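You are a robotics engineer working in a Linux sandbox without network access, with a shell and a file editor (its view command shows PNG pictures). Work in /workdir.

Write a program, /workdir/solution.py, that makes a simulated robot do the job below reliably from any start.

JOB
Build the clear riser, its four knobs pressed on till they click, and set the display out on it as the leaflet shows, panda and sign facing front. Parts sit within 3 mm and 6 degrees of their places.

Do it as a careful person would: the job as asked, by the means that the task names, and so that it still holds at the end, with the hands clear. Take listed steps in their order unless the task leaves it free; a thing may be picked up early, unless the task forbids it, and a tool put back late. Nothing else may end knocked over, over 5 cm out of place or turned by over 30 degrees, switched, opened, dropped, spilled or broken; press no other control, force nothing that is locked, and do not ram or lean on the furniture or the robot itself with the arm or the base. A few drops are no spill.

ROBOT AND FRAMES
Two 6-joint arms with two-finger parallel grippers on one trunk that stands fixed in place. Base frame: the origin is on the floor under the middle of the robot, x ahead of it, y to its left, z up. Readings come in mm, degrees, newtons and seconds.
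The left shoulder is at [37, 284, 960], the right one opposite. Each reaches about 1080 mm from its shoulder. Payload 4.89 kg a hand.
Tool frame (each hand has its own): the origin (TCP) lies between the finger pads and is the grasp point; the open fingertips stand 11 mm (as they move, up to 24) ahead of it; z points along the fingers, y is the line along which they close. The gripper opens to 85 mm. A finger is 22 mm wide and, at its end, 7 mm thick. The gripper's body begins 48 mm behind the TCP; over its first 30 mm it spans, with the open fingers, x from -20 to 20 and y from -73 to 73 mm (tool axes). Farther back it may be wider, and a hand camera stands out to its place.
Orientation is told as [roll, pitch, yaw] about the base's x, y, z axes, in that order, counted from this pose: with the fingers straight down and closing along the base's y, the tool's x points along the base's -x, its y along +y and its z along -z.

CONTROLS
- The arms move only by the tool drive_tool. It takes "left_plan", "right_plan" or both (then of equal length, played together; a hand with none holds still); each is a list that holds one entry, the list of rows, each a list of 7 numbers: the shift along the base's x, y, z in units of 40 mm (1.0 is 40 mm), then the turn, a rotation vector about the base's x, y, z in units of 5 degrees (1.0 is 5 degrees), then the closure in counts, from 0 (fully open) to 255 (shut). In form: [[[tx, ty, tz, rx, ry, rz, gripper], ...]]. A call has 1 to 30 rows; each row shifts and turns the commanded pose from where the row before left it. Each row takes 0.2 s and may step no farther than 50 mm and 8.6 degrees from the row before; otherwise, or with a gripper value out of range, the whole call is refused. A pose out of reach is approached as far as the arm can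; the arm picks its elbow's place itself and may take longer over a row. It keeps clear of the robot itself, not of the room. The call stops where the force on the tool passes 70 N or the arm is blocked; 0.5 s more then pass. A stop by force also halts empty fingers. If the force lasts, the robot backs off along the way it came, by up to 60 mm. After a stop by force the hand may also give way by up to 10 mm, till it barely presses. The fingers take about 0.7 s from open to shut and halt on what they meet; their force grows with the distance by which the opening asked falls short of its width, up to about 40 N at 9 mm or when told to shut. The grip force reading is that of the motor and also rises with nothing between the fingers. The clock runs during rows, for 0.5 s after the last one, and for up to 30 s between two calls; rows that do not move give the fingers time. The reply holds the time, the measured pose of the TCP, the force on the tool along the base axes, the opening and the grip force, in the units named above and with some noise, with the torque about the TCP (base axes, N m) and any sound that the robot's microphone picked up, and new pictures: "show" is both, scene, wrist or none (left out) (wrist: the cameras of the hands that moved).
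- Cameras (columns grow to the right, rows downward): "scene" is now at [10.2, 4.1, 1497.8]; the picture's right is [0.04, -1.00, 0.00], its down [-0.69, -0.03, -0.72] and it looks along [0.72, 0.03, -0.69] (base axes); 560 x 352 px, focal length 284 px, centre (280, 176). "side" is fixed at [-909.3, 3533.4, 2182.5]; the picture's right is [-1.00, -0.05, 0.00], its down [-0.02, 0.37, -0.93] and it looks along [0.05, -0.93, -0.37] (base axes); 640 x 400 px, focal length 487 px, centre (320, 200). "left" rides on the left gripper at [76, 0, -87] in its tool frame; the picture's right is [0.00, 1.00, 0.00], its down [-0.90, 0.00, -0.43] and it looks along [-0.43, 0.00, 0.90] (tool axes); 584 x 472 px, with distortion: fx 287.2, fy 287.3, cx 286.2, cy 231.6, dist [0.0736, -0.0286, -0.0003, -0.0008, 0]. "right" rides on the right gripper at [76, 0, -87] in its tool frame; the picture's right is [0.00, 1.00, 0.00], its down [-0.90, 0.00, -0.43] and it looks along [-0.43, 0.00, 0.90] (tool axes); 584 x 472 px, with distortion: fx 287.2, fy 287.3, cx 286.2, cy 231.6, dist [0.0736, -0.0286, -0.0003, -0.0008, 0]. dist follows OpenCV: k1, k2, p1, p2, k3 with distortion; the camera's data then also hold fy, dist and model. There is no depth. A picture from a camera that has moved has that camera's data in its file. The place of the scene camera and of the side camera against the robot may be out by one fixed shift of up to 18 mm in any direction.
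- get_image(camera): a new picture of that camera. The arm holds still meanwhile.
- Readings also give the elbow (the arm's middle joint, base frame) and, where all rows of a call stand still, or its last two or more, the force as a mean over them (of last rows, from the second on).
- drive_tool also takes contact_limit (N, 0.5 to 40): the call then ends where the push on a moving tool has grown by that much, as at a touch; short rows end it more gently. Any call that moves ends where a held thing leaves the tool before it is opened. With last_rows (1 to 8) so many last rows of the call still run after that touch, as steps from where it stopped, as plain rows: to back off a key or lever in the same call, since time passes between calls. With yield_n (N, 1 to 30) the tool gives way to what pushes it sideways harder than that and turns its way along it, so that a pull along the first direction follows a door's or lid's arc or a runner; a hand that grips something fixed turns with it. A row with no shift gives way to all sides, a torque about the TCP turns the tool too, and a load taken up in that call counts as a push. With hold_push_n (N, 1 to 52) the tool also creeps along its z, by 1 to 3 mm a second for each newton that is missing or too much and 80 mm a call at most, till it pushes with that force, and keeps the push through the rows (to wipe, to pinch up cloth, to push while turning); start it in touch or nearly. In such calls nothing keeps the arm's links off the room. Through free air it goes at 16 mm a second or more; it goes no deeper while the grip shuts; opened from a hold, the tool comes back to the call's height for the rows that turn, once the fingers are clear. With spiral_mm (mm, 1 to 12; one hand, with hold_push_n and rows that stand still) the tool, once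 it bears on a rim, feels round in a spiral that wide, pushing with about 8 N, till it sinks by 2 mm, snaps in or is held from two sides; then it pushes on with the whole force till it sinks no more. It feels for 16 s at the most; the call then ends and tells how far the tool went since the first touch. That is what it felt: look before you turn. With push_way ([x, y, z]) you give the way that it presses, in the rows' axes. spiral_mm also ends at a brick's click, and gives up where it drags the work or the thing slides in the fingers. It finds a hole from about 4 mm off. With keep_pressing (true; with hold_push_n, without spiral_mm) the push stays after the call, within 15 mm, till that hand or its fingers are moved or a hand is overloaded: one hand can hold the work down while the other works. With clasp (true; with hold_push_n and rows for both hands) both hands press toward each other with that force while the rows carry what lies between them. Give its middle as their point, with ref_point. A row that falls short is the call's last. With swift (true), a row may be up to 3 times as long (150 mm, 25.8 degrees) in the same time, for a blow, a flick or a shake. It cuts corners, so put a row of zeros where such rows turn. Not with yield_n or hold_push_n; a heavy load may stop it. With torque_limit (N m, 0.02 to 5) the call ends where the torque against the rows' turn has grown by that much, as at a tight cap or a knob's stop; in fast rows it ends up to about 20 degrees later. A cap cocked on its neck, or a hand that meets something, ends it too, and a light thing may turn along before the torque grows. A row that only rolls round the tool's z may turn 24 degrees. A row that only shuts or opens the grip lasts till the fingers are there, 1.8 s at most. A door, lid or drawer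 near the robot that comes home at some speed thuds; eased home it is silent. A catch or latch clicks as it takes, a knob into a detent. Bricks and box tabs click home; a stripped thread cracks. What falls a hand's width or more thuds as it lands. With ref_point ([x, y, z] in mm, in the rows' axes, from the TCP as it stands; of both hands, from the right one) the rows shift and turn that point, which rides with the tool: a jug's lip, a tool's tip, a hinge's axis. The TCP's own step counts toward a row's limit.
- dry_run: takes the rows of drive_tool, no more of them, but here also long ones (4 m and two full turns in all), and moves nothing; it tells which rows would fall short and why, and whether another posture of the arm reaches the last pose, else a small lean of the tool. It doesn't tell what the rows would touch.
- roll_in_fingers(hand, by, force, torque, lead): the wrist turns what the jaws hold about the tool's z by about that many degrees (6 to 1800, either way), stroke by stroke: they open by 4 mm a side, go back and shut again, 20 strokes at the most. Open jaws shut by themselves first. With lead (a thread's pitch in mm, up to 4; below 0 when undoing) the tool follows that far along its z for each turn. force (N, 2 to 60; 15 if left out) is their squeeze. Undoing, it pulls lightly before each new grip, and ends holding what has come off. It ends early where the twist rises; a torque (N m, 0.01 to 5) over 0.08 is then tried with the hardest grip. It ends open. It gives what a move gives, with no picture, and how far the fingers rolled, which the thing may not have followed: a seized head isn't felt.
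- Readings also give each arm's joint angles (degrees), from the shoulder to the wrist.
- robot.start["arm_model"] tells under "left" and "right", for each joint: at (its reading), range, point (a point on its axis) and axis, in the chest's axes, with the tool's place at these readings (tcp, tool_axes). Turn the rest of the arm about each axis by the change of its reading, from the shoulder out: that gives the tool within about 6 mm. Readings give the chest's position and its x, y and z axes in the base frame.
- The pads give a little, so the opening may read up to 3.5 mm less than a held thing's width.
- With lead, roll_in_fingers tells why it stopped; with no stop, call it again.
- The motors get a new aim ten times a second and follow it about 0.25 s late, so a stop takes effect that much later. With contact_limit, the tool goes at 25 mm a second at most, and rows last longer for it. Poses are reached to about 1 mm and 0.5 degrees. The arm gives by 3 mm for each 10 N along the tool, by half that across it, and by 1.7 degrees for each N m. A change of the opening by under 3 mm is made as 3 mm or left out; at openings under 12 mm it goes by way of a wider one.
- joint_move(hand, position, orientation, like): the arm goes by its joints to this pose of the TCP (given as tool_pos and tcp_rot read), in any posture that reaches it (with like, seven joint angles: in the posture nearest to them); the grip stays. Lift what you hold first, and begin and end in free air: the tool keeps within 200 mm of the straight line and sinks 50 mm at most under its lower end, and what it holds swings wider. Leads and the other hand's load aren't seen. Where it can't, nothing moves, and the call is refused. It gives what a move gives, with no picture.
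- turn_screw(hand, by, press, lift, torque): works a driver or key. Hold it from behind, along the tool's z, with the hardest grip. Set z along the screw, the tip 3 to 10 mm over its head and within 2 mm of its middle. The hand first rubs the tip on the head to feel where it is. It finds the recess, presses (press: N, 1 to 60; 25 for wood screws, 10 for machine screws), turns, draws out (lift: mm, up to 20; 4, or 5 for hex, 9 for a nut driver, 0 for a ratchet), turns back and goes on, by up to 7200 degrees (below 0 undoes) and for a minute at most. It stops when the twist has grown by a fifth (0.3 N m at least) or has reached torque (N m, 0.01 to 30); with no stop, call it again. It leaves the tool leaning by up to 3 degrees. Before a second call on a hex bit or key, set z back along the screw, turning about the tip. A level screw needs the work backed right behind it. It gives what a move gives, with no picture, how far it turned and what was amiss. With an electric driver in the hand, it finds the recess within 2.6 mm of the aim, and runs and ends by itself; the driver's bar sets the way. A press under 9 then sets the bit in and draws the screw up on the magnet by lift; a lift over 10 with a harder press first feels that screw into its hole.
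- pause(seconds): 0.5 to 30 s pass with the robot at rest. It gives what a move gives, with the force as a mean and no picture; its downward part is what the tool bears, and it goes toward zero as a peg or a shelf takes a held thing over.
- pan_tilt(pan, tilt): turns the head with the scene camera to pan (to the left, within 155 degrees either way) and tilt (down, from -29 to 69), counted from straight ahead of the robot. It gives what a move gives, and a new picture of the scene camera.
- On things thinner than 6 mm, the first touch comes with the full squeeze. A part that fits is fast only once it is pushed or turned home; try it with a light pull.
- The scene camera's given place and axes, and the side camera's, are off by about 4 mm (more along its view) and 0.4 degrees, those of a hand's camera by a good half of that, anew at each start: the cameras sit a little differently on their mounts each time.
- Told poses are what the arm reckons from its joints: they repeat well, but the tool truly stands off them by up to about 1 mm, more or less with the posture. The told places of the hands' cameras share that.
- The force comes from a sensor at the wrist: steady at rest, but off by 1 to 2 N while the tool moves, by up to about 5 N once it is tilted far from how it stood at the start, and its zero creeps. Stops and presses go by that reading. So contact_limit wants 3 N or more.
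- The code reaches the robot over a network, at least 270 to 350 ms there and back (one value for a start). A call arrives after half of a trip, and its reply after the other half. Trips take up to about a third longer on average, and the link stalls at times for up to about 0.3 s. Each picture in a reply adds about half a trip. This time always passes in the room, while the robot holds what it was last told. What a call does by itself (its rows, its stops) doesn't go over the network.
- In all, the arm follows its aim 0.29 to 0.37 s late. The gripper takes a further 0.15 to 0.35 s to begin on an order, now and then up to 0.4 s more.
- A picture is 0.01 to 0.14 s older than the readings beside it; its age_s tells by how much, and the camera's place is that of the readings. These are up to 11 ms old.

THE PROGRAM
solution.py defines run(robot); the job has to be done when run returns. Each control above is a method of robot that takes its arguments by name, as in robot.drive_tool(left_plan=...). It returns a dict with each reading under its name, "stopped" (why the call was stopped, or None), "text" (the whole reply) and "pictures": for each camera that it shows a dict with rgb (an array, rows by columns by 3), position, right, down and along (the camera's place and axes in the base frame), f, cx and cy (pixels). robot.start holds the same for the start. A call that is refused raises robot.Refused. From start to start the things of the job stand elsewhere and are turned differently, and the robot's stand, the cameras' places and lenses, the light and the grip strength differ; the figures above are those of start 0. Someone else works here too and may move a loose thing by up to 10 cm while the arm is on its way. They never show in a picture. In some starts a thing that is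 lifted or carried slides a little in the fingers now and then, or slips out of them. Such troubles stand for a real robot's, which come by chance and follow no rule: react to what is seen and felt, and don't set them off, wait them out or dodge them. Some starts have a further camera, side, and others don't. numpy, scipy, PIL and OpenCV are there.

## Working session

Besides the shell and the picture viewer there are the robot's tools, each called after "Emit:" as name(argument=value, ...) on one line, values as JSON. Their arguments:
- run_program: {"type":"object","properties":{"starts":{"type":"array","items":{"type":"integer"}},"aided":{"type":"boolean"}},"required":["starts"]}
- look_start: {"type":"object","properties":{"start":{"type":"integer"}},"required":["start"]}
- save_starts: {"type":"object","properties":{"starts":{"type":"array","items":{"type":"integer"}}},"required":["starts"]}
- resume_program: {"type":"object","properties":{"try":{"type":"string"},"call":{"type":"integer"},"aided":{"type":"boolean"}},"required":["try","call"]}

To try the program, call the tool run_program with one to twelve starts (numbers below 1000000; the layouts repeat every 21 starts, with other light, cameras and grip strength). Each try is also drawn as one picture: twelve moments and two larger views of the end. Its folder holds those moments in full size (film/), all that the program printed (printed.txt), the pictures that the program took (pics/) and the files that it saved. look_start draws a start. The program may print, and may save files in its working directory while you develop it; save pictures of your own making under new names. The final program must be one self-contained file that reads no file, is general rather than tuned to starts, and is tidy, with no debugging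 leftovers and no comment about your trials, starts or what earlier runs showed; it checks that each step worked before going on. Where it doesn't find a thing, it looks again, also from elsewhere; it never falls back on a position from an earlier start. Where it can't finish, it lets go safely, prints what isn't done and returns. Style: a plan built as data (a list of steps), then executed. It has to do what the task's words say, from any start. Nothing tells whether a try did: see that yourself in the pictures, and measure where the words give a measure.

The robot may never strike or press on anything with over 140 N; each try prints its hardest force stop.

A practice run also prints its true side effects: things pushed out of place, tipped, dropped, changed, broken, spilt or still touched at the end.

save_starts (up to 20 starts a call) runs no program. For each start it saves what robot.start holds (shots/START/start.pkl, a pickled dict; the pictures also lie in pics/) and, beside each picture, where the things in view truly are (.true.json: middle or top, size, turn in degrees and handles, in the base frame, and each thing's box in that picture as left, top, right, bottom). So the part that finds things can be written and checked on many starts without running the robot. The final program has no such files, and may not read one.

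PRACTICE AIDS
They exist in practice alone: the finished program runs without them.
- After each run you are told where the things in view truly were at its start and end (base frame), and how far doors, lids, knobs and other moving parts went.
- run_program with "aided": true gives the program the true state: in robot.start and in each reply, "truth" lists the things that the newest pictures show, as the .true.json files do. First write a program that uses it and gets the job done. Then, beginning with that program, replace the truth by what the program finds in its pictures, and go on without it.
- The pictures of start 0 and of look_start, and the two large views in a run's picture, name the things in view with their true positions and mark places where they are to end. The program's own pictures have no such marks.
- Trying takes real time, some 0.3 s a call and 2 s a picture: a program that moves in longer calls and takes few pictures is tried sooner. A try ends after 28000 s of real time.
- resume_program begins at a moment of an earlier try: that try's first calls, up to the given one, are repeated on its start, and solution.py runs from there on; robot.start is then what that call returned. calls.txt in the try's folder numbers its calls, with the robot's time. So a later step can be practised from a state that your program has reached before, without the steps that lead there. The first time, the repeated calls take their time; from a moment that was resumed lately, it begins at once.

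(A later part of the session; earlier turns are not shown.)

Emit:
run_program(starts=[104,159,160,161,162,163,164,165,166,125,168,169])

```text
start 104: the program ran to its end; ended at 1535 s after 563 calls; force stops 0; side effects: none; picture: runs/052_start104/film.png
truly, at the start (base frame, mm): riser plinth middle [878.0, 19.0, 756.0], turned -89.0 degrees; riser post middle [937.0, 477.0, 801.0], turned -75.0 degrees; riser post middle [949.0, 430.0, 801.0], turned -75.0 degrees; riser post middle [961.0, 384.0, 801.0], turned -75.0 degrees; riser post middle [973.0, 338.0, 801.0], turned -75.0 degrees; clear riser deck middle [681.0, 37.0, 755.0], turned -90.0 degrees; small cocoa tub middle [770.0, -322.0, 784.0], turned 135.0 degrees; small cocoa tub middle [1083.0, -235.0, 784.0], turned 90.0 degrees; panda ornament middle [957.0, -375.0, 780.0], turned -142.0 degrees; oblong sweet dish middle [787.0, -225.0, 750.0], turned -90.0 degrees; foil truffle middle [686.0, -426.0, 750.0], turned -90.0 degrees; foil truffle middle [1022.0, -190.0, 750.0], turned -148.0 degrees; foil truffle middle [660.0, -195.0, 750.0], turned 137.0 degrees; roast sample tin middle [699.0, 265.0, 771.0], turned -29.0 degrees; roast sample tin middle [646.0, 351.0, 771.0], turned 176.0 degrees; roast sample tin middle [734.0, 531.0, 771.0], turned 39.0 degrees
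truly, at the end (base frame, mm): riser plinth middle [807.0, 29.0, 756.0], turned -90.0 degrees; riser post middle [805.0, -134.0, 803.0], turned -120.0 degrees; riser post middle [803.0, 192.0, 803.0], turned -99.0 degrees; riser post middle [881.0, -133.0, 803.0], turned -136.0 degrees; riser post middle [879.0, 193.0, 803.0], turned -90.0 degrees; clear riser deck middle [842.0, 29.0, 860.0], turned -90.0 degrees; small cocoa tub middle [838.0, 141.0, 894.0], turned -89.0 degrees; small cocoa tub middle [838.0, 71.0, 894.0], turned 90.0 degrees; panda ornament middle [839.0, 1.0, 890.0], turned -90.0 degrees; oblong sweet dish middle [840.0, -73.0, 860.0], turned -90.0 degrees; roast sample tin middle [746.0, 153.0, 777.0], turned -44.0 degrees; roast sample tin middle [748.0, 83.0, 777.0], turned 147.0 degrees; roast sample tin middle [748.0, 13.0, 777.0], turned -6.0 degrees; cocoa sign middle [747.0, -83.0, 790.0], turned -90.0 degrees; riser knob middle [881.0, -133.0, 859.0], turned 159.0 degrees; riser knob middle [879.0, 193.0, 859.0], turned -25.0 degrees
set knob 4 on its post: the knob slipped out of the fingers; trying again
set the green tub on its mark: the green tub slipped out of the fingers; trying again
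set the red tub on its mark: the fingers met something above the red tub; trying again
set the dish on its mark: the dish slipped out of the fingers; trying again
The riser is built and the display is set out.

start 159: the program ran to its end; ended at 1142 s after 464 calls; force stops 0; side effects: none; picture: runs/052_start159/film.png
truly, at the start (base frame, mm): riser plinth middle [899.0, 6.0, 756.0], turned -84.0 degrees; riser post middle [978.0, 448.0, 801.0], turned -117.0 degrees; riser post middle [956.0, 406.0, 801.0], turned -117.0 degrees; riser post middle [934.0, 363.0, 801.0], turned -117.0 degrees; riser post middle [912.0, 320.0, 801.0], turned -117.0 degrees; clear riser deck middle [684.0, 4.0, 755.0], turned -86.0 degrees; small cocoa tub middle [924.0, -241.0, 784.0], turned -80.0 degrees; small cocoa tub middle [745.0, -460.0, 784.0], turned 82.0 degrees; panda ornament middle [660.0, -250.0, 780.0], turned -177.0 degrees; oblong sweet dish middle [840.0, -370.0, 750.0], turned -171.0 degrees; foil truffle middle [1047.0, -221.0, 750.0], turned 85.0 degrees; foil truffle middle [622.0, -331.0, 750.0], turned 33.0 degrees; foil truffle middle [961.0, -365.0, 750.0], turned 94.0 degrees; roast sample tin middle [689.0, 517.0, 771.0], turned -92.0 degrees; roast sample tin middle [636.0, 395.0, 771.0], turned -30.0 degrees; roast sample tin middle [731.0, 243.0, 771.0], turned -105.0 degrees
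truly, at the end (base frame, mm): riser plinth middle [805.0, 11.0, 756.0], turned -89.0 degrees; riser post middle [804.0, -152.0, 803.0], turned -165.0 degrees; riser post middle [800.0, 174.0, 803.0], turned -119.0 degrees; riser post middle [880.0, -151.0, 803.0], turned -150.0 degrees; riser post middle [876.0, 174.0, 803.0], turned -135.0 degrees; clear riser deck middle [839.0, 11.0, 860.0], turned -89.0 degrees; small cocoa tub middle [836.0, 123.0, 894.0], turned -89.0 degrees; small cocoa tub middle [836.0, 55.0, 894.0], turned 91.0 degrees; panda ornament middle [837.0, -17.0, 890.0], turned -89.0 degrees; oblong sweet dish middle [839.0, -92.0, 860.0], turned -89.0 degrees; foil truffle middle [839.0, -91.0, 864.0], turned 162.0 degrees; foil truffle middle [869.0, -90.0, 864.0], turned 107.0 degrees; roast sample tin middle [744.0, 136.0, 777.0], turned -155.0 degrees; roast sample tin middle [745.0, 64.0, 777.0], turned -59.0 degrees; roast sample tin middle [745.0, -7.0, 777.0], turned -149.0 degrees; cocoa sign middle [746.0, -99.0, 790.0], turned -89.0 degrees
set the yellow tin in its socket: the yellow tin is not where it was; trying again
The riser is built and the display is set out.

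start 160: the program ran to its end; ended at 1263 s after 488 calls; force stops 0; side effects: none; picture: runs/052_start160/film.png
truly, at the start (base frame, mm): riser plinth middle [1009.0, -107.0, 756.0], turned -170.0 degrees; riser post middle [941.0, 372.0, 801.0], turned -102.0 degrees; riser post middle [931.0, 325.0, 801.0], turned -102.0 degrees; riser post middle [921.0, 278.0, 801.0], turned -102.0 degrees; riser post middle [911.0, 231.0, 801.0], turned -102.0 degrees; clear riser deck middle [690.0, 36.0, 755.0], turned -90.0 degrees; small cocoa tub middle [650.0, -210.0, 784.0], turned 112.0 degrees; small cocoa tub middle [755.0, -474.0, 784.0], turned -90.0 degrees; panda ornament middle [737.0, -272.0, 780.0], turned -63.0 degrees; oblong sweet dish middle [835.0, -364.0, 750.0], turned 82.0 degrees; foil truffle middle [951.0, -471.0, 750.0], turned -77.0 degrees; foil truffle middle [601.0, -108.0, 750.0], turned -79.0 degrees; foil truffle middle [749.0, -392.0, 750.0], turned 156.0 degrees; roast sample tin middle [653.0, 381.0, 771.0], turned -5.0 degrees; roast sample tin middle [791.0, 489.0, 771.0], turned 13.0 degrees; roast sample tin middle [805.0, 201.0, 771.0], turned 44.0 degrees
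truly, at the end (base frame, mm): riser plinth middle [807.0, -20.0, 756.0], turned -90.0 degrees; riser post middle [804.0, -184.0, 803.0], turned -135.0 degrees; riser post middle [804.0, 143.0, 803.0], turned -119.0 degrees; riser post middle [880.0, -184.0, 803.0], turned 180.0 degrees; riser post middle [880.0, 143.0, 803.0], turned -104.0 degrees; clear riser deck middle [842.0, -21.0, 860.0], turned -90.0 degrees; small cocoa tub middle [840.0, 91.0, 894.0], turned 90.0 degrees; small cocoa tub middle [839.0, 21.0, 894.0], turned -90.0 degrees; panda ornament middle [839.0, -49.0, 890.0], turned -89.0 degrees; oblong sweet dish middle [838.0, -123.0, 860.0], turned 90.0 degrees; foil truffle middle [868.0, -124.0, 864.0], turned -34.0 degrees; foil truffle middle [839.0, -123.0, 864.0], turned 12.0 degrees; roast sample tin middle [748.0, 104.0, 777.0], turned -21.0 degrees; roast sample tin middle [746.0, 34.0, 777.0], turned -18.0 degrees; roast sample tin middle [747.0, -35.0, 777.0], turned 44.0 degrees; cocoa sign middle [746.0, -131.0, 790.0], turned -90.0 degrees
draw the plinth within reach: the plinth slipped out of the fingers; trying again
The riser is built and the display is set out.

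start 161: the program ran to its end; ended at 1334 s after 531 calls; force stops 0; side effects: none; picture: runs/052_start161/film.png
truly, at the start (base frame, mm): riser plinth middle [864.0, 37.0, 756.0], turned -89.0 degrees; riser post middle [942.0, 489.0, 801.0], turned -87.0 degrees; riser post middle [944.0, 441.0, 801.0], turned -87.0 degrees; riser post middle [947.0, 393.0, 801.0], turned -87.0 degrees; riser post middle [950.0, 346.0, 801.0], turned -87.0 degrees; clear riser deck middle [682.0, 41.0, 755.0], turned -94.0 degrees; small cocoa tub middle [1092.0, -207.0, 784.0], turned 73.0 degrees; small cocoa tub middle [883.0, -325.0, 784.0], turned 129.0 degrees; panda ornament middle [963.0, -440.0, 780.0], turned -172.0 degrees; oblong sweet dish middle [718.0, -218.0, 750.0], turned -84.0 degrees; foil truffle middle [907.0, -198.0, 750.0], turned 55.0 degrees; foil truffle middle [758.0, -366.0, 750.0], turned 70.0 degrees; foil truffle middle [1039.0, -336.0, 750.0], turned 180.0 degrees; roast sample tin middle [783.0, 536.0, 771.0], turned 44.0 degrees; roast sample tin middle [746.0, 451.0, 771.0], turned 39.0 degrees; roast sample tin middle [752.0, 365.0, 771.0], turned -37.0 degrees
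truly, at the end (base frame, mm): riser plinth middle [807.0, 51.0, 756.0], turned -90.0 degrees; riser post middle [805.0, -112.0, 803.0], turned -119.0 degrees; riser post middle [803.0, 214.0, 803.0], turned -104.0 degrees; riser post middle [881.0, -111.0, 803.0], turned -165.0 degrees; riser post middle [879.0, 215.0, 803.0], turned -90.0 degrees; clear riser deck middle [841.0, 51.0, 860.0], turned -90.0 degrees; small cocoa tub middle [838.0, 163.0, 894.0], turned 90.0 degrees; small cocoa tub middle [840.0, 94.0, 894.0], turned 90.0 degrees; panda ornament middle [839.0, 23.0, 890.0], turned -90.0 degrees; oblong sweet dish middle [840.0, -53.0, 860.0], turned -90.0 degrees; foil truffle middle [840.0, -51.0, 864.0], turned 85.0 degrees; foil truffle middle [812.0, -52.0, 864.0], turned 106.0 degrees; foil truffle middle [869.0, -52.0, 864.0], turned -179.0 degrees; roast sample tin middle [746.0, 176.0, 777.0], turned 28.0 degrees; roast sample tin middle [747.0, 106.0, 777.0], turned 9.0 degrees; roast sample tin middle [747.0, 36.0, 777.0], turned -81.0 degrees
set knob 3 on its post: the knob slipped out of the fingers; trying again
set knob 4 on its post: the knob slipped out of the fingers; trying again
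set the dish on its mark: the dish is not where it was; trying again
The riser is built and the display is set out.

start 162: the program ran to its end; ended at 1186 s after 437 calls; force stops 0; side effects: none; picture: runs/052_start162/film.png
truly, at the start (base frame, mm): riser plinth middle [875.0, 36.0, 756.0], turned -90.0 degrees; riser post middle [942.0, 480.0, 801.0], turned -76.0 degrees; riser post middle [954.0, 433.0, 801.0], turned -76.0 degrees; riser post middle [966.0, 387.0, 801.0], turned -76.0 degrees; riser post middle [977.0, 340.0, 801.0], turned -76.0 degrees; clear riser deck middle [687.0, 76.0, 755.0], turned -85.0 degrees; small cocoa tub middle [1053.0, -121.0, 784.0], turned -71.0 degrees; small cocoa tub middle [1010.0, -218.0, 784.0], turned -65.0 degrees; panda ornament middle [832.0, -387.0, 780.0], turned 15.0 degrees; oblong sweet dish middle [699.0, -214.0, 750.0], turned 146.0 degrees; foil truffle middle [911.0, -384.0, 750.0], turned 100.0 degrees; foil truffle middle [916.0, -305.0, 750.0], turned -106.0 degrees; foil truffle middle [710.0, -455.0, 750.0], turned -163.0 degrees; roast sample tin middle [985.0, 269.0, 771.0], turned 3.0 degrees; roast sample tin middle [721.0, 374.0, 771.0], turned -129.0 degrees; roast sample tin middle [732.0, 489.0, 771.0], turned 178.0 degrees
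truly, at the end (base frame, mm): riser plinth middle [801.0, 59.0, 756.0], turned -90.0 degrees; riser post middle [798.0, -104.0, 803.0], turned -120.0 degrees; riser post middle [798.0, 222.0, 803.0], turned -90.0 degrees; riser post middle [874.0, -105.0, 803.0], turned -150.0 degrees; riser post middle [874.0, 221.0, 803.0], turned -76.0 degrees; clear riser deck middle [835.0, 58.0, 860.0], turned -90.0 degrees; small cocoa tub middle [832.0, 171.0, 894.0], turned -90.0 degrees; small cocoa tub middle [831.0, 101.0, 894.0], turned -90.0 degrees; panda ornament middle [832.0, 30.0, 890.0], turned -90.0 degrees; oblong sweet dish middle [832.0, -45.0, 860.0], turned 90.0 degrees; foil truffle middle [803.0, -44.0, 864.0], turned 112.0 degrees; foil truffle middle [832.0, -44.0, 864.0], turned -92.0 degrees; roast sample tin middle [741.0, 184.0, 777.0], turned 3.0 degrees; roast sample tin middle [742.0, 114.0, 777.0], turned -143.0 degrees; roast sample tin middle [741.0, 43.0, 777.0], turned 132.0 degrees; cocoa sign middle [740.0, -51.0, 790.0], turned -90.0 degrees
The riser is built and the display is set out.

start 163: the program ran to its end; ended at 1327 s after 485 calls; force stops 0; side effects: none; picture: runs/052_start163/film.png
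truly, at the start (base frame, mm): riser plinth middle [998.0, -78.0, 756.0], turned 3.0 degrees; riser post middle [937.0, 489.0, 801.0], turned -101.0 degrees; riser post middle [928.0, 442.0, 801.0], turned -101.0 degrees; riser post middle [918.0, 395.0, 801.0], turned -101.0 degrees; riser post middle [909.0, 347.0, 801.0], turned -101.0 degrees; clear riser deck middle [682.0, 28.0, 755.0], turned -90.0 degrees; small cocoa tub middle [990.0, -247.0, 784.0], turned -21.0 degrees; small cocoa tub middle [774.0, -451.0, 784.0], turned -56.0 degrees; panda ornament middle [877.0, -475.0, 780.0], turned -95.0 degrees; oblong sweet dish middle [1001.0, -384.0, 750.0], turned 140.0 degrees; foil truffle middle [733.0, -341.0, 750.0], turned 19.0 degrees; foil truffle middle [851.0, -223.0, 750.0], turned 99.0 degrees; foil truffle middle [873.0, -291.0, 750.0], turned -133.0 degrees; roast sample tin middle [716.0, 413.0, 771.0], turned 134.0 degrees; roast sample tin middle [749.0, 311.0, 771.0], turned 110.0 degrees; roast sample tin middle [787.0, 120.0, 771.0], turned 122.0 degrees
truly, at the end (base frame, mm): riser plinth middle [807.0, 3.0, 756.0], turned -88.0 degrees; riser post middle [811.0, -160.0, 803.0], turned -148.0 degrees; riser post middle [799.0, 166.0, 803.0], turned -118.0 degrees; riser post middle [887.0, -156.0, 803.0], turned -133.0 degrees; riser post middle [875.0, 169.0, 803.0], turned -117.0 degrees; clear riser deck middle [842.0, 5.0, 860.0], turned -88.0 degrees; small cocoa tub middle [836.0, 117.0, 894.0], turned -87.0 degrees; small cocoa tub middle [839.0, 49.0, 894.0], turned -88.0 degrees; panda ornament middle [841.0, -24.0, 890.0], turned -87.0 degrees; oblong sweet dish middle [844.0, -99.0, 860.0], turned 93.0 degrees;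 foil truffle middle [872.0, -99.0, 864.0], turned 36.0 degrees; foil truffle middle [844.0, -99.0, 864.0], turned 116.0 degrees; foil truffle middle [814.0, -100.0, 864.0], turned -115.0 degrees; roast sample tin middle [744.0, 126.0, 777.0], turned 121.0 degrees; roast sample tin middle [747.0, 56.0, 777.0], turned 98.0 degrees; roast sample tin middle [748.0, -14.0, 777.0], turned 109.0 degrees
set the red tub on its mark: the red tub is not where it was; trying again
set the dish on its mark: the dish slipped out of the fingers; trying again
The riser is built and the display is set out.

start 164: the program ran to its end; ended at 1728 s after 614 calls; force stops 0; side effects: none; picture: runs/052_start164/film.png
truly, at the start (base frame, mm): riser plinth middle [867.0, 47.0, 756.0], turned -90.0 degrees; riser post middle [972.0, 442.0, 801.0], turned -107.0 degrees; riser post middle [957.0, 396.0, 801.0], turned -107.0 degrees; riser post middle [943.0, 351.0, 801.0], turned -107.0 degrees; riser post middle [929.0, 305.0, 801.0], turned -107.0 degrees; clear riser deck middle [677.0, 39.0, 755.0], turned -91.0 degrees; small cocoa tub middle [1036.0, -65.0, 784.0], turned -69.0 degrees; small cocoa tub middle [1039.0, -158.0, 784.0], turned -139.0 degrees; panda ornament middle [703.0, -443.0, 780.0], turned -54.0 degrees; oblong sweet dish middle [857.0, -232.0, 750.0], turned -127.0 degrees; foil truffle middle [1008.0, -310.0, 750.0], turned -138.0 degrees; foil truffle middle [979.0, -374.0, 750.0], turned 77.0 degrees; foil truffle middle [700.0, -199.0, 750.0], turned -94.0 degrees; roast sample tin middle [679.0, 376.0, 771.0], turned 99.0 degrees; roast sample tin middle [743.0, 524.0, 771.0], turned -11.0 degrees; roast sample tin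 middle [686.0, 280.0, 771.0], turned 149.0 degrees
truly, at the end (base frame, mm): riser plinth middle [717.0, 39.0, 756.0], turned -89.0 degrees; riser post middle [717.0, -124.0, 803.0], turned -149.0 degrees; riser post middle [712.0, 202.0, 803.0], turned -119.0 degrees; riser post middle [793.0, -123.0, 803.0], turned -150.0 degrees; riser post middle [788.0, 203.0, 803.0], turned -119.0 degrees; clear riser deck middle [752.0, 40.0, 860.0], turned -89.0 degrees; small cocoa tub middle [749.0, 152.0, 894.0], turned -89.0 degrees; small cocoa tub middle [748.0, 83.0, 894.0], turned -89.0 degrees; panda ornament middle [750.0, 11.0, 890.0], turned -89.0 degrees; oblong sweet dish middle [751.0, -64.0, 860.0], turned -88.0 degrees; foil truffle middle [723.0, -64.0, 864.0], turned -124.0 degrees; foil truffle middle [781.0, -63.0, 864.0], turned 106.0 degrees; foil truffle middle [751.0, -63.0, 864.0], turned -107.0 degrees; roast sample tin middle [657.0, 164.0, 777.0], turned 86.0 degrees; roast sample tin middle [657.0, 93.0, 777.0], turned -25.0 degrees; roast sample tin middle [659.0, 22.0, 777.0], turned 131.0 degrees
bring forward what the riser would shut off: the green tub slipped out of the fingers; trying again
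The riser is built and the display is set out.

start 165: the program ran to its end; ended at 1240 s after 468 calls; force stops 0; side effects: none; picture: runs/052_start165/film.png
truly, at the start (base frame, mm): riser plinth middle [1011.0, 112.0, 756.0], turned 0.0 degrees; riser post middle [922.0, 512.0, 801.0], turned -84.0 degrees; riser post middle [927.0, 464.0, 801.0], turned -84.0 degrees; riser post middle [931.0, 416.0, 801.0], turned -84.0 degrees; riser post middle [936.0, 368.0, 801.0], turned -84.0 degrees; clear riser deck middle [733.0, 150.0, 755.0], turned -88.0 degrees; small cocoa tub middle [884.0, -71.0, 784.0], turned 137.0 degrees; small cocoa tub middle [828.0, -299.0, 784.0], turned 123.0 degrees; panda ornament middle [914.0, -353.0, 780.0], turned -173.0 degrees; oblong sweet dish middle [869.0, -190.0, 750.0], turned -43.0 degrees; foil truffle middle [984.0, -145.0, 750.0], turned -117.0 degrees; foil truffle middle [618.0, -182.0, 750.0], turned 113.0 degrees; foil truffle middle [750.0, -373.0, 750.0], turned 168.0 degrees; roast sample tin middle [935.0, 653.0, 771.0], turned 1.0 degrees; roast sample tin middle [678.0, 536.0, 771.0], turned 92.0 degrees; roast sample tin middle [866.0, 254.0, 771.0], turned -21.0 degrees
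truly, at the end (base frame, mm): riser plinth middle [813.0, 82.0, 756.0], turned -87.0 degrees; riser post middle [818.0, -81.0, 803.0], turned -118.0 degrees; riser post middle [803.0, 245.0, 803.0], turned -103.0 degrees; riser post middle [894.0, -78.0, 803.0], turned -132.0 degrees; riser post middle [879.0, 248.0, 803.0], turned -88.0 degrees; clear riser deck middle [848.0, 83.0, 860.0], turned -88.0 degrees; small cocoa tub middle [841.0, 194.0, 894.0], turned 92.0 degrees; small cocoa tub middle [845.0, 125.0, 894.0], turned 92.0 degrees; panda ornament middle [848.0, 55.0, 890.0], turned -88.0 degrees; oblong sweet dish middle [850.0, -20.0, 860.0], turned -88.0 degrees; foil truffle middle [850.0, -20.0, 864.0], turned -41.0 degrees; foil truffle middle [820.0, -20.0, 864.0], turned 131.0 degrees; roast sample tin middle [748.0, 205.0, 777.0], turned -26.0 degrees; roast sample tin middle [751.0, 135.0, 777.0], turned 49.0 degrees; roast sample tin middle [755.0, 64.0, 777.0], turned -50.0 degrees; cocoa sign middle [758.0, -31.0, 790.0], turned -87.0 degrees
The riser is built and the display is set out.

start 166: the program ran to its end; ended at 930 s after 346 calls; force stops 0; side effects: none; picture: runs/052_start166/film.png
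truly, at the start (base frame, mm): riser plinth middle [881.0, 56.0, 756.0], turned -83.0 degrees; riser post middle [920.0, 457.0, 801.0], turned -68.0 degrees; riser post middle [937.0, 412.0, 801.0], turned -68.0 degrees; riser post middle [955.0, 368.0, 801.0], turned -68.0 degrees; riser post middle [973.0, 323.0, 801.0], turned -68.0 degrees; clear riser deck middle [686.0, 14.0, 755.0], turned -89.0 degrees; small cocoa tub middle [961.0, -199.0, 784.0], turned -113.0 degrees; small cocoa tub middle [719.0, -431.0, 784.0], turned 135.0 degrees; panda ornament middle [941.0, -403.0, 780.0], turned 138.0 degrees; oblong sweet dish middle [784.0, -215.0, 750.0], turned -94.0 degrees; foil truffle middle [1028.0, -257.0, 750.0], turned 113.0 degrees; foil truffle middle [892.0, -232.0, 750.0], turned 153.0 degrees; foil truffle middle [963.0, -276.0, 750.0], turned 82.0 degrees; roast sample tin middle [771.0, 555.0, 771.0], turned 111.0 degrees; roast sample tin middle [731.0, 392.0, 771.0], turned -1.0 degrees; roast sample tin middle [667.0, 374.0, 771.0], turned 72.0 degrees
truly, at the end (base frame, mm): riser plinth middle [809.0, 52.0, 756.0], turned -89.0 degrees; riser post middle [809.0, -111.0, 803.0], turned -104.0 degrees; riser post middle [802.0, 214.0, 803.0], turned -74.0 degrees; riser post middle [885.0, -110.0, 803.0], turned -148.0 degrees; riser post middle [878.0, 216.0, 803.0], turned -73.0 degrees; clear riser deck middle [843.0, 53.0, 860.0], turned -89.0 degrees; small cocoa tub middle [1068.0, -97.0, 763.0], turned -148.0 degrees; small cocoa tub middle [719.0, -431.0, 784.0], turned 135.0 degrees; panda ornament middle [941.0, -403.0, 780.0], turned 138.0 degrees; oblong sweet dish middle [784.0, -215.0, 750.0], turned -94.0 degrees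; foil truffle middle [892.0, -232.0, 750.0], turned 153.0 degrees; foil truffle middle [963.0, -276.0, 750.0], turned 82.0 degrees; roast sample tin middle [748.0, 176.0, 777.0], turned 98.0 degrees; roast sample tin middle [749.0, 105.0, 777.0], turned -34.0 degrees; roast sample tin middle [749.0, 34.0, 777.0], turned 42.0 degrees; cocoa sign middle [751.0, -60.0, 790.0], turned -89.0 degrees
set the green tub on its mark: the green tub slipped out of the fingers; trying again
Stopped: there is no way to get at the green tub. Not done: set the green tub on its mark; set the red tub on its mark; set the dish on its mark; set the panda on its mark; lay truffle 1 in the dish; lay truffle 2 in the dish; lay truffle 3 in the dish; look the display over; move the hands clear

start 125: the program ran to its end; ended at 1181 s after 455 calls; force stops 0; side effects: none; picture: runs/052_start125/film.png
truly, at the start (base frame, mm): riser plinth middle [878.0, 19.0, 756.0], turned -89.0 degrees; riser post middle [937.0, 477.0, 801.0], turned -75.0 degrees; riser post middle [949.0, 430.0, 801.0], turned -75.0 degrees; riser post middle [961.0, 384.0, 801.0], turned -75.0 degrees; riser post middle [973.0, 338.0, 801.0], turned -75.0 degrees; clear riser deck middle [681.0, 37.0, 755.0], turned -90.0 degrees; small cocoa tub middle [770.0, -322.0, 784.0], turned 135.0 degrees; small cocoa tub middle [1083.0, -235.0, 784.0], turned 90.0 degrees; panda ornament middle [957.0, -375.0, 780.0], turned -142.0 degrees; oblong sweet dish middle [787.0, -225.0, 750.0], turned -90.0 degrees; foil truffle middle [686.0, -426.0, 750.0], turned -90.0 degrees; foil truffle middle [1022.0, -190.0, 750.0], turned -148.0 degrees; foil truffle middle [660.0, -195.0, 750.0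], turned 137.0 degrees; roast sample tin middle [699.0, 265.0, 771.0], turned -29.0 degrees; roast sample tin middle [646.0, 351.0, 771.0], turned 176.0 degrees; roast sample tin middle [734.0, 531.0, 771.0], turned 39.0 degrees
truly, at the end (base frame, mm): riser plinth middle [808.0, 29.0, 756.0], turned -90.0 degrees; riser post middle [806.0, -134.0, 803.0], turned -120.0 degrees; riser post middle [804.0, 192.0, 803.0], turned -90.0 degrees; riser post middle [882.0, -134.0, 803.0], turned -135.0 degrees; riser post middle [880.0, 193.0, 803.0], turned -90.0 degrees; clear riser deck middle [842.0, 29.0, 860.0], turned -90.0 degrees; small cocoa tub middle [841.0, 141.0, 894.0], turned 90.0 degrees; small cocoa tub middle [838.0, 72.0, 894.0], turned 91.0 degrees; panda ornament middle [840.0, 0.0, 890.0], turned -90.0 degrees; oblong sweet dish middle [839.0, -74.0, 860.0], turned -90.0 degrees; foil truffle middle [868.0, -73.0, 864.0], turned -75.0 degrees; roast sample tin middle [748.0, 154.0, 777.0], turned -45.0 degrees; roast sample tin middle [748.0, 84.0, 777.0], turned 146.0 degrees; roast sample tin middle [748.0, 13.0, 777.0], turned -6.0 degrees; cocoa sign middle [748.0, -81.0, 790.0], turned -90.0 degrees; riser knob middle [882.0, -134.0, 859.0], turned 159.0 degrees
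The riser is built and the display is set out.

start 168: the program ran to its end; ended at 1437 s after 572 calls; force stops 0; side effects: none; picture: runs/052_start168/film.png
truly, at the start (base frame, mm): riser plinth middle [903.0, 40.0, 756.0], turned -91.0 degrees; riser post middle [956.0, 454.0, 801.0], turned -89.0 degrees; riser post middle [956.0, 406.0, 801.0], turned -89.0 degrees; riser post middle [957.0, 358.0, 801.0], turned -89.0 degrees; riser post middle [958.0, 310.0, 801.0], turned -89.0 degrees; clear riser deck middle [688.0, 65.0, 755.0], turned 97.0 degrees; small cocoa tub middle [789.0, -239.0, 784.0], turned -104.0 degrees; small cocoa tub middle [968.0, -341.0, 784.0], turned 11.0 degrees; panda ornament middle [854.0, -469.0, 780.0], turned 110.0 degrees; oblong sweet dish middle [653.0, -201.0, 750.0], turned 82.0 degrees; foil truffle middle [660.0, -376.0, 750.0], turned 139.0 degrees; foil truffle middle [856.0, -223.0, 750.0], turned 96.0 degrees; foil truffle middle [882.0, -393.0, 750.0], turned -78.0 degrees; roast sample tin middle [784.0, 308.0, 771.0], turned -175.0 degrees; roast sample tin middle [787.0, 554.0, 771.0], turned 82.0 degrees; roast sample tin middle [705.0, 304.0, 771.0], turned 136.0 degrees
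truly, at the end (base frame, mm): riser plinth middle [800.0, 51.0, 756.0], turned -90.0 degrees; riser post middle [797.0, -112.0, 803.0], turned -120.0 degrees; riser post middle [798.0, 215.0, 803.0], turned -105.0 degrees; riser post middle [873.0, -112.0, 803.0], turned -150.0 degrees; riser post middle [874.0, 214.0, 803.0], turned -90.0 degrees; clear riser deck middle [835.0, 51.0, 860.0], turned -90.0 degrees; small cocoa tub middle [833.0, 164.0, 894.0], turned -90.0 degrees; small cocoa tub middle [832.0, 93.0, 894.0], turned 90.0 degrees; panda ornament middle [832.0, 24.0, 890.0], turned -90.0 degrees; oblong sweet dish middle [832.0, -52.0, 860.0], turned 89.0 degrees; foil truffle middle [861.0, -52.0, 864.0], turned -174.0 degrees; foil truffle middle [832.0, -51.0, 864.0], turned 125.0 degrees; roast sample tin middle [741.0, 177.0, 777.0], turned 170.0 degrees; roast sample tin middle [741.0, 106.0, 777.0], turned 52.0 degrees; roast sample tin middle [740.0, 36.0, 777.0], turned 121.0 degrees; cocoa sign middle [740.0, -59.0, 790.0], turned -90.0 degrees
set knob 3 on its post: the knob slipped out of the fingers; trying again
The riser is built and the display is set out.

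start 169: the program ran to its end; ended at 1230 s after 473 calls; force stops 0; side effects: none; picture: runs/052_start169/film.png
truly, at the start (base frame, mm): riser plinth middle [876.0, 27.0, 756.0], turned -90.0 degrees; riser post middle [939.0, 475.0, 801.0], turned -90.0 degrees; riser post middle [939.0, 427.0, 801.0], turned -90.0 degrees; riser post middle [938.0, 379.0, 801.0], turned -90.0 degrees; riser post middle [938.0, 331.0, 801.0], turned -90.0 degrees; clear riser deck middle [689.0, 26.0, 755.0], turned -93.0 degrees; small cocoa tub middle [920.0, -256.0, 784.0], turned -78.0 degrees; small cocoa tub middle [816.0, -359.0, 784.0], turned 62.0 degrees; panda ornament middle [674.0, -206.0, 780.0], turned -101.0 degrees; oblong sweet dish middle [816.0, -251.0, 750.0], turned -90.0 degrees; foil truffle middle [627.0, -301.0, 750.0], turned -73.0 degrees; foil truffle middle [983.0, -298.0, 750.0], turned -39.0 degrees; foil truffle middle [723.0, -460.0, 750.0], turned -142.0 degrees; roast sample tin middle [747.0, 532.0, 771.0], turned -28.0 degrees; roast sample tin middle [765.0, 286.0, 771.0], turned 31.0 degrees; roast sample tin middle [848.0, 566.0, 771.0], turned 125.0 degrees
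truly, at the end (base frame, mm): riser plinth middle [805.0, 40.0, 756.0], turned -90.0 degrees; riser post middle [802.0, -123.0, 803.0], turned -135.0 degrees; riser post middle [802.0, 203.0, 803.0], turned -105.0 degrees; riser post middle [879.0, -123.0, 803.0], turned -165.0 degrees; riser post middle [878.0, 204.0, 803.0], turned -104.0 degrees; clear riser deck middle [840.0, 40.0, 860.0], turned -90.0 degrees; small cocoa tub middle [839.0, 151.0, 894.0], turned -90.0 degrees; small cocoa tub middle [838.0, 81.0, 894.0], turned 89.0 degrees; panda ornament middle [839.0, 11.0, 890.0], turned -91.0 degrees; oblong sweet dish middle [837.0, -64.0, 860.0], turned -90.0 degrees; foil truffle middle [808.0, -64.0, 864.0], turned -77.0 degrees; foil truffle middle [838.0, -63.0, 864.0], turned 6.0 degrees; roast sample tin middle [745.0, 165.0, 777.0], turned -43.0 degrees; roast sample tin middle [745.0, 93.0, 777.0], turned 16.0 degrees; roast sample tin middle [745.0, 24.0, 777.0], turned 79.0 degrees; cocoa sign middle [745.0, -71.0, 790.0], turned -90.0 degrees
set knob 2 on its post: the knob slipped out of the fingers; trying again
The riser is built and the display is set out.
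```

```bash
cd /workdir && ls runs/052_start166 runs/052_start166/pics | tail -40; cat cl.py | head -60; cat mp.py; tail -40 runs/052_start166/calls.txt | cut -c1-200
```

```text
290_left.json
290_left.png
295_left.json
295_left.png
301_left.json
301_left.png
303_left.json
303_left.png
309_left.json
309_left.png
315_left.json
315_left.png
317_left.json
317_left.png
327_right.json
327_right.png
342_left.json
342_left.png
353_right.json
353_right.png
367_left.json
367_left.png
369_left.json
369_left.png
373_right.json
373_right.png
379_right.json
379_right.png
381_right.json
381_right.png
383_right.json
383_right.png
385_right.json
385_right.png
388_right.json
388_right.png
390_right.json
390_right.png
392_right.json
392_right.png
"""views from a clean run's pics, with the state of a logged run of the same start"""
from tv import *
import json
CAM=frame((76,0,-87),np.array([[0,1,0],[-.903,0,-.4295],[-.4295,0,.903]]).T)
def cview(run,n,lenses,opening=85.3):
    f=glob.glob('runs/%s/pics/%03d_*.png'%(run,n))[0]; p=json.load(open(f[:-3]+'json')); p['rgb']=cv2.imread(f)[...,::-1].copy()
    v=View(p,lenses[f.split('_')[-1][0]],None,opening); v.tool=v.told@inverse(CAM); v.n=n; return v
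def state(f):
    d=pickle.load(open(glob.glob(f)[0],'rb')); sc=Scene(); sc.sides=d['sides']
    sc.things=[Thing(k,p) for k,p,*_ in d['things']]
    for t,(k,p,on,rest,lost,(rim,meas,seats)) in zip(sc.things,d['things']):
        if on is not None: t.attach(sc.things[on])
        t.rim,t.measured,t.lost=rim,meas,lost
    return sc,{h:Lens(*v) for h,v in d['lenses'].items()},d
import sys,cv2,glob,numpy as np
d='runs/'+sys.argv[1]+'/pics/'; ims=[]
for n in sys.argv[2:]:
    f=glob.glob(d+'%03d_*.png'%int(n))[0]; im=cv2.resize(cv2.imread(f),(438,354),interpolation=cv2.INTER_AREA); cv2.putText(im,f.split('/')[-1][:-4],(4,16),0,.55,(0,255,255),1); ims.append(im)
while len(ims)%3: ims.append(0*ims[0])
cv2.imwrite('v/a.png',np.vstack([np.hstack(ims[i:i+3]) for i in range(0,len(ims),3)]))
307 812.1 s drive_tool
308 812.5 s get_image
309 814.2 s drive_tool
310 817.7 s drive_tool
311 820.7 s drive_tool
312 822.1 s drive_tool
313 823.4 s drive_tool
314 824.8 s drive_tool
315 827.7 s drive_tool
316 829.1 s drive_tool
317 830.5 s drive_tool
318 831.9 s drive_tool
319 833.7 s drive_tool
320 838.0 s drive_tool
321 841.6 s drive_tool
322 841.9 s get_image
323 845.1 s drive_tool
324 845.5 s get_image
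325 851.0 s drive_tool
326 858.2 s drive_tool
327 858.5 s get_image
328 860.2 s drive_tool
329 864.4 s drive_tool
330 867.2 s drive_tool
331 872.2 s drive_tool
332 876.0 s drive_tool
333 876.3 s get_image
334 879.9 s drive_tool
335 880.2 s get_image
336 883.8 s drive_tool
337 884.1 s get_image
338 891.9 s drive_tool
339 892.3 s get_image
340 896.7 s drive_tool
341 897.0 s get_image
342 901.5 s drive_tool
343 901.8 s get_image
344 906.1 s drive_tool
345 906.5 s get_image
346 929.5 s drive_tool
```

View /workdir/runs/052_start166/film.png

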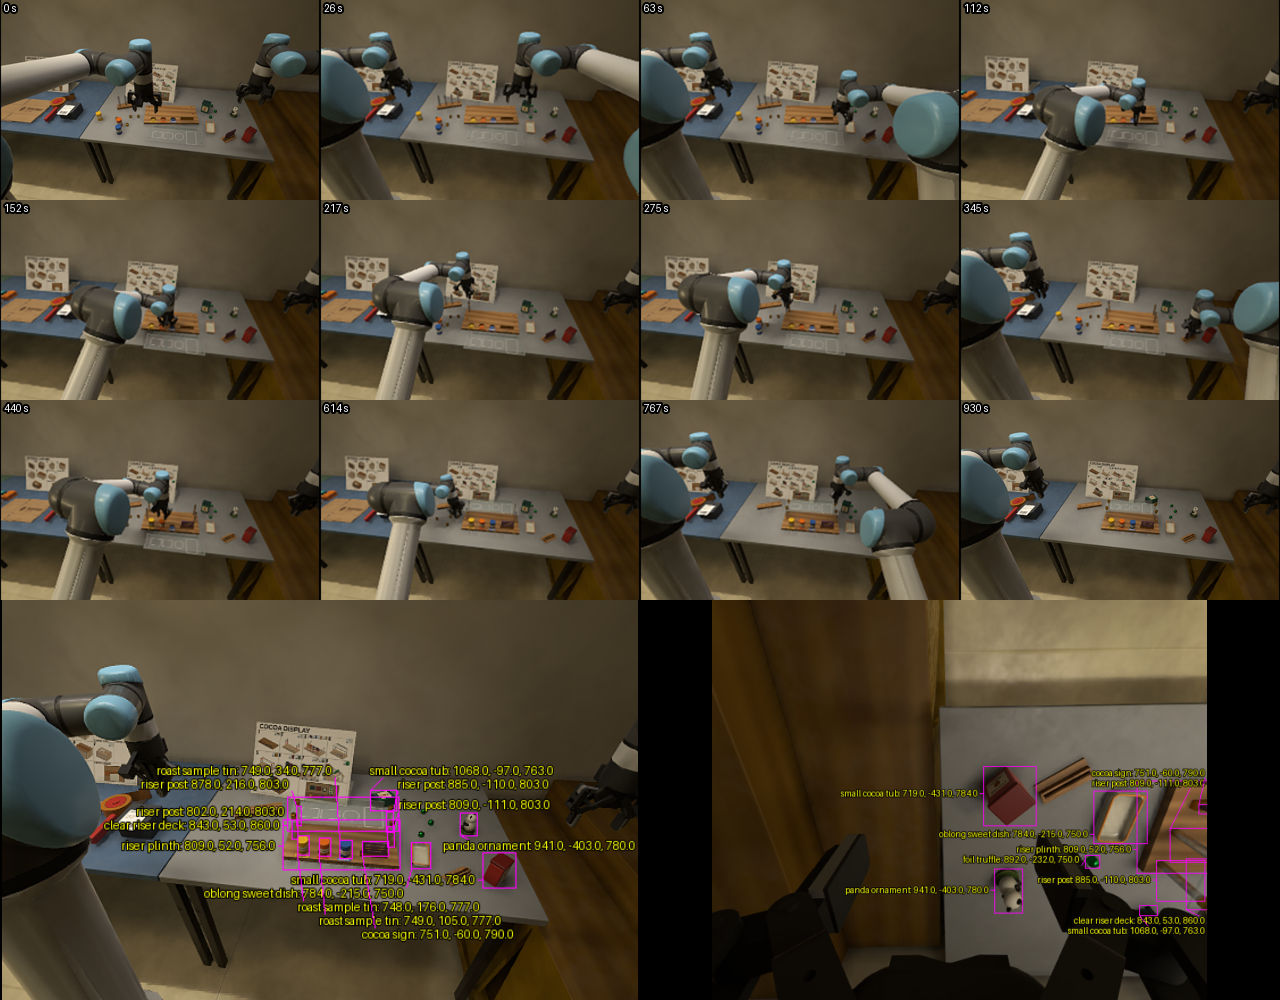

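```bash
cd /workdir && python mp.py 052_start166 373 379 381 383 385 388 390 392 && cat src/d_space.py; ls -d runs/*_start* | awk -F'start' '$2%21==19' | tail -5
```

```text
# ------------------------------------------------------------------------ reach and free space

DOWN = frame(rotation=np.diag([-1.0, 1, -1]))


def tool_pose(position, angles):
    return frame(position, Rotation.from_euler("xyz", angles, degrees=True).as_matrix()) @ DOWN


def posture(side, tools):
    """For poses of the left (1) or right (-1) tool: the reach that the arm has to spare,
    the roll of its last joint, and the level direction in which it points."""
    mirror = np.array([1, side, 1])
    x, z = tools[..., :3, 0] * mirror, tools[..., :3, 2] * mirror
    wrist = place_of(tools) * mirror - 242 * z - (60, 420, 960)
    pan = np.arctan2(wrist[..., 1], wrist[..., 0]) + np.arcsin(134 / length(wrist[..., :2]))
    ahead = np.stack([np.cos(pan), np.sin(pan), 0 * pan], -1)
    link = np.cross(z, np.cross(Z, ahead))
    link /= length(link)[..., None]
    spare = 817 - np.sqrt(length(wrist - 100 * link) ** 2 - 134 ** 2)
    roll = np.degrees(np.arctan2(-(x * np.cross(link, z)).sum(-1), -(x * link).sum(-1)))
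    return spare, roll, ahead * mirror


def within_reach(side, tools):
    """The poses, drawn toward the shoulder where the arm would not get there."""
    for _ in range(2):
        spare, _, ahead = posture(side, tools)
        tools = frame(ahead * np.minimum(spare - 4, 0)[..., None]) @ tools
    return tools


def blend(side, start, goal):
    """Closely spaced tool poses from start to goal that turn the way the wrist can."""
    ends = []
    for pose in (start, goal):
        angles = Rotation.from_matrix((pose @ DOWN)[:3, :3]).as_euler("xyz", degrees=True)
        ahead = posture(side, pose)[2]
        pan = np.degrees(np.arctan2(ahead[1], ahead[0]))
        ends.append(np.r_[place_of(pose), angles[:2], pan + wrap(angles[2] - pan)])
    change = ends[1] - ends[0]
    rows = int(np.ceil(max(length(change[:3]) / 24, length(change[3:]) / 7, 1)))
    values = np.linspace(*ends, 4 * rows + 1)
    return tool_pose(values[:, :3], values[:, 3:])


def skin(parts, spacing, margin=0):
    """Points all over the parts; a fourth column holds the margin to be kept around each."""
    dense = np.vstack([part.points for part in parts] + [part.surface(3000)[0] for part in parts])
    points = dense[np.unique((dense / spacing).round(), axis=0, return_index=True)[1]]
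    return np.c_[points, np.full(len(points), margin)]


@cache
def gripper_skin(opening):
    fingers = finger_parts(opening)
    corners = np.vstack([part.points * (across, 1, 1) for part in fingers[:4] for across in (0, 1)])
    return np.vstack([np.pad(corners, ((0, 0), (0, 1))), skin(fingers[:4], 6),
                      skin(fingers[4:] + [PALM], 13, 2), skin(WRIST, 22, 6),
                      skin([FOREARM], 45, 12)])


@cache
def thing_skin(shape):
    return skin(shape.parts, np.clip(shape.radius / 5, 6, 16))


class Relief:
    """The height of the things over each millimetre of the table, widened by even margins."""
    CORNER, SIZE, UNIT = np.array([450, -800]), np.array([850, 1700]), 0.01

    def __init__(self, things):
        self.heights = np.zeros((15, *self.SIZE), np.uint16)
        for part in [part.moved(thing.pose) for thing in things for part in thing.shape.parts
                     if part.role not in ("print", "line")]:
            corners = self.cells(part.points)
            low, high = corners.min(0), corners.max(0) + 1
            inside = np.zeros(high - low, np.uint8)
            cv2.fillConvexPoly(inside, cv2.convexHull(corners - low)[..., ::-1].copy(), 1)
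            cells = np.argwhere(inside) + low
            roofs = part.planes[part.planes[:, 2] > 0.1]
            top = (-((cells + self.CORNER) @ roofs[:, :2].T + roofs[:, 3]) / roofs[:, 2]).min(-1)
            top = (top.clip(max=part.points[:, 2].max()) - TABLE).clip(0, 600) / self.UNIT
            where = (0, *cells.T)
            self.heights[where] = np.maximum(self.heights[where], top.round())
        cross = cv2.getStructuringElement(cv2.MORPH_CROSS, (3, 3))
        for narrow, wide in zip(self.heights, self.heights[1:]):
            wide[:] = cv2.dilate(cv2.dilate(narrow, cross), square(3))

    def cells(self, points):
        return np.clip(points[..., :2] - self.CORNER + 0.5, 0, self.SIZE - 1).astype(np.int32)

    def room(self, points, floor=TABLE):
        """How far the points are, seen from above, from anything that is higher than the floor."""
        free = np.uint8(TABLE + self.UNIT * self.heights[0] <= floor)
        x, y = np.moveaxis(self.cells(points), -1, 0)
        return cv2.distanceTransform(free, cv2.DIST_L2, 3)[x, y]

    def overlap(self, poses, body, margin):
        """How far a body in each of these poses would have to rise to clear everything."""
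        widths, rises = (body[:, 3].astype(int) + margin) // 2, []
        for batch in np.array_split(poses, len(poses) // 100 + 1):
            world = apply(batch, body[:, :3])
            x, y = np.moveaxis(self.cells(world), -1, 0)
            rises.append((TABLE + self.UNIT * self.heights[widths, x, y] - world[..., 2]).max(-1))
        return np.concatenate(rises)

    def crowding(self, poses, body):
        """A cost for the poses that grows as the room around the body shrinks."""
        cost, free = np.full(len(poses), np.inf), np.arange(len(poses))
        for margin, price in ((0, 9), (2, 2), (4, 0.7), (6, 0.25), (10, 0)):
            free = free[self.overlap(poses[free], body, margin) < -0.4]
            cost[free] = price
        return cost

    def route(self, side, start, goal, body, gap):
        """Poses that lead straight up from start and then, `gap` above all things, over goal."""
        poses = blend(side, start, goal)
        poses[:, 2, 3] = min(start[2, 3], goal[2, 3])
        for _ in range(2):
            rise = self.overlap(poses, body, 14) + gap
            rise[-1] = max(rise[-1], goal[2, 3] - poses[-1, 2, 3])
            rise[0] = max(rise[0], start[2, 3] - poses[0, 2, 3])
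            apart = abs(np.subtract.outer(*[np.arange(len(poses))] * 2))
            heights = (poses[:, 2, 3] + rise.clip(min=0) - 8 * (apart - 4).clip(min=0)).max(1)
            poses[:, 2, 3] = heights
            poses = within_reach(side, poses)
        return [poses[0], *poses[::4]]


# -------------------------------------------------------------------------------------- grasps

@dataclass(frozen=True)
class Handle:
    """Two opposite faces of a thing that the fingers can pinch."""
    width: float
    depths: tuple           # heights for the fingers' lowest corner, the best first
    azimuths: tuple = (0,)  # at 0 the fingers close along the thing's y
    at: tuple = (0, 0)
    shifts: tuple = (0,)    # along the faces
    squeeze: float = 12     # by how much the opening asked falls short of the width
    gap: float = 7          # by how much the fingers open to let go
    lean: float = 55        # the most that the tool may lean along the faces
    hover: float = 0        # how far over its seat the thing is let go, where the fingers lack room
    cost: float = 0
    rest: str = "upright"   # how the thing rests in the frame that all this is given in


HANDLES = {
    "plinth": [Handle(36.5, (8.5,), (90, 270), (-20, -60), lean=15),
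               Handle(36.5, (8.5,), (90, 270), (-90, -60), lean=15, cost=1),
               Handle(15, (21.5,), (0, 180), SLOT, (0, -25, 25), cost=8)],
    "deck": [Handle(4, (DECK_TOP + 1.2,), (0, 180), (0, 55.5), lean=25)],
    "post": [Handle(15, (50, 60, 70))],
    "sign": [Handle(4, (18, 30), (0, 180))],
    "knob": [Handle(19.8, (2, 4), squeeze=3)],
    "dish": [Handle(55.6, (1.5, 5), (90,), shifts=(0, -15, 15), squeeze=4),
             Handle(3, (DISH_FLOOR + 2,), (90, 270), (26, 0), (0, -15, 15), gap=5, cost=6),
             Handle(3, (DISH_FLOOR + 2,), (0, 180), (0, 49.3), gap=5, cost=9)],
    "panda": [Handle(49, (10.5,), (30, 210), (2, -3.4), lean=30),       # across a leg and its back
              Handle(49, (10.5,), (150, 330), (-2, -3.4), lean=30),
              Handle(43, (23, 34), (90, 270))],
    "truffle": [Handle(21.4, (3,), squeeze=2.5),
                Handle(21.4, (3,), squeeze=2.5, hover=7.5, cost=2)],
    **{f"{colour} tin": [Handle(36.4, (17, 26, 36))] for colour in SOCKETS},
    **{f"{colour} tub": [Handle(46, (44, 48, 60), (0,), shifts=(0, -16, 16), squeeze=6),
                         Handle(57.6, (44, 48, 60), (90,), shifts=(0, -11, 11), squeeze=6)]
       for colour in ("green", "red")},
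}


@cache
def handles(kind, rest):
    """The usual handles of an upright thing; else those across its middle, as it lies."""
    if rest == "upright":
        return HANDLES[kind]
    body = apply(SHAPES[kind].resting(rest), skin(SHAPES[kind].parts, 0.3)[:, :3])
    height = body[:, 2].max()
    depths = (0.5 if height < 10 else 1.2, *[depth for depth in (8, 20) if depth < height / 2 - 4])
    found = []
    for azimuths, (along, across) in {(0, 180): body.T[:2], (90, 270): body.T[1::-1]}.items():
        width, slack = np.ptp(across[abs(along) < 11]), max(np.ptp(along) / 2 - 40, 2)
        if width < OPEN - 4:
            found.append(Handle(width, depths, azimuths, shifts=(0, -slack, slack), rest=rest,
                                squeeze=HANDLES[kind][0].squeeze + 1))
    return found


@cache
def top_of(kind, rest):
    """Where the shut fingertips can bear on the middle of a thing."""
    body = apply(SHAPES[kind].resting(rest), skin(SHAPES[kind].parts, 1)[:, :3])
    height = body[length(body[:, :2]) < 8, 2].max()
    azimuths = (0,) if rest == "upright" else tuple(range(0, 360, 45))
    return Handle(0, (height,), azimuths, shifts=(0, 5), rest=rest)


@cache
def grasps(shape, handle):
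    """Tool poses in the thing's frame, one row for each turn after which the thing looks the
    same again, and a cost for each column."""
    leans = np.arange(-handle.lean, handle.lean + 1, 5)
    azimuth, depth, shift, lean, centred = grid(handle.azimuths, handle.depths, handle.shifts,
                                                leans, (0, 1))
    corner = -11 * np.clip(lean / 35, -1, 1) * (1 - centred)
    height = depth + (11 - abs(corner)) * abs(np.sin(np.radians(lean)))
    poses = (inverse(shape.resting(handle.rest)) @ level(*handle.at, height, azimuth)
             @ level(shift, 0, 0) @ about(Y, lean) @ DOWN
             @ level(-corner, 0, -fingertip(handle.width)))
    rank = (depth[:, None] == handle.depths).argmax(1)
    cost = handle.cost + 1.5 * rank + 2 * (shift != 0) + 3 * centred
    keep = (centred == 0) | (abs(lean) >= 35) & (handle.width > 0)
    knuckles = skin(finger_parts(handle.width - 3)[4:] + [PALM], 5)[:, :3]
    keep[keep] = [not any(solid.contains(apply(pose, knuckles)).any() for solid in shape.solids)
                  for pose in poses[keep]]
    return about(Z, np.arange(0, 360, shape.repeat))[:, None] @ poses[keep], cost[keep]


def effort(side, tools, relief, opening):
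    """A cost for working at each of the tool poses, infinite where the arm cannot."""
    spare, roll, _ = posture(side, raised(tools, 20))
    lean = tilt_of(tools @ DOWN)
    cost = (lean / 22) ** 2 + (roll / 125) ** 4 + ((25 - spare).clip(min=0) / 10) ** 2
    cost += 1.5 * (-tools[..., 2, 0]).clip(min=0) + 30 * tools[..., 2, 1] ** 2
    possible = (spare > 3) & (abs(roll) < 169) & (lean < 58) & (abs(tools[..., 2, 1]) < 0.3)
    cost[possible] += relief.crowding(tools[possible], gripper_skin(round(opening)))
    return np.where(possible, cost, np.inf), roll


@dataclass
class Move:
    """A way to take a thing and to bring it to a goal."""
    cost: float
    side: int
    handle: Handle
    opening: float
    grasp: np.ndarray       # the tool's pose in the thing's frame
    spin: np.ndarray        # which of the goal's equal turns the thing ends in


def choose_move(thing, goal, before, after, choices):
    """The cheapest move, given the relief when it is taken and when it is let go; or None.
    For a thing that the fingers keep missing, the choice is varied."""
    moves = []
    for side, handle in product((1, -1), choices):
        poses, cost = grasps(thing.shape, handle)
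        cost = cost + np.random.default_rng(thing.misses).random(len(cost)) * (thing.misses > 1) * 4
        leave, last_roll = effort(side, raised(goal, handle.hover) @ poses, after,
                                  min(handle.width + handle.gap, OPEN))
        if np.isinf(leave).all():
            continue
        useful = np.isfinite(leave).any(0)
        poses, cost, leave, last_roll = (a[..., useful, :, :] if a.ndim > 2 else a[..., useful]
                                         for a in (poses, cost, leave, last_roll))
        for gap, price in ((15, 0), (handle.gap, 3)):
            opening = min(handle.width + gap, OPEN)
            take, first_roll = effort(side, thing.pose @ poses, before, opening)
            total = take[:, None] + leave + abs(first_roll[:, None] - last_roll) / 150 + cost
            first, last, column = np.unravel_index(total.argmin(), total.shape)
            moves.append(Move(total.min() + price, side, handle, opening, poses[first, column],
                              poses[last, column] @ inverse(poses[first, column])))
            if total.min() < 6:
                break
    return min((move for move in moves if np.isfinite(move.cost)), key=lambda move: move.cost,
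               default=None)


def grasp_cost(thing, relief):
    """How awkward it is to take the thing where it is; infinite if it cannot be taken."""
    move = choose_move(thing, thing.pose, relief, relief, handles(thing.kind, thing.rest))
    return move.cost if move else np.inf
runs/024_start61
runs/032_start103
runs/042_start124
runs/045_start145
runs/052_start166
```

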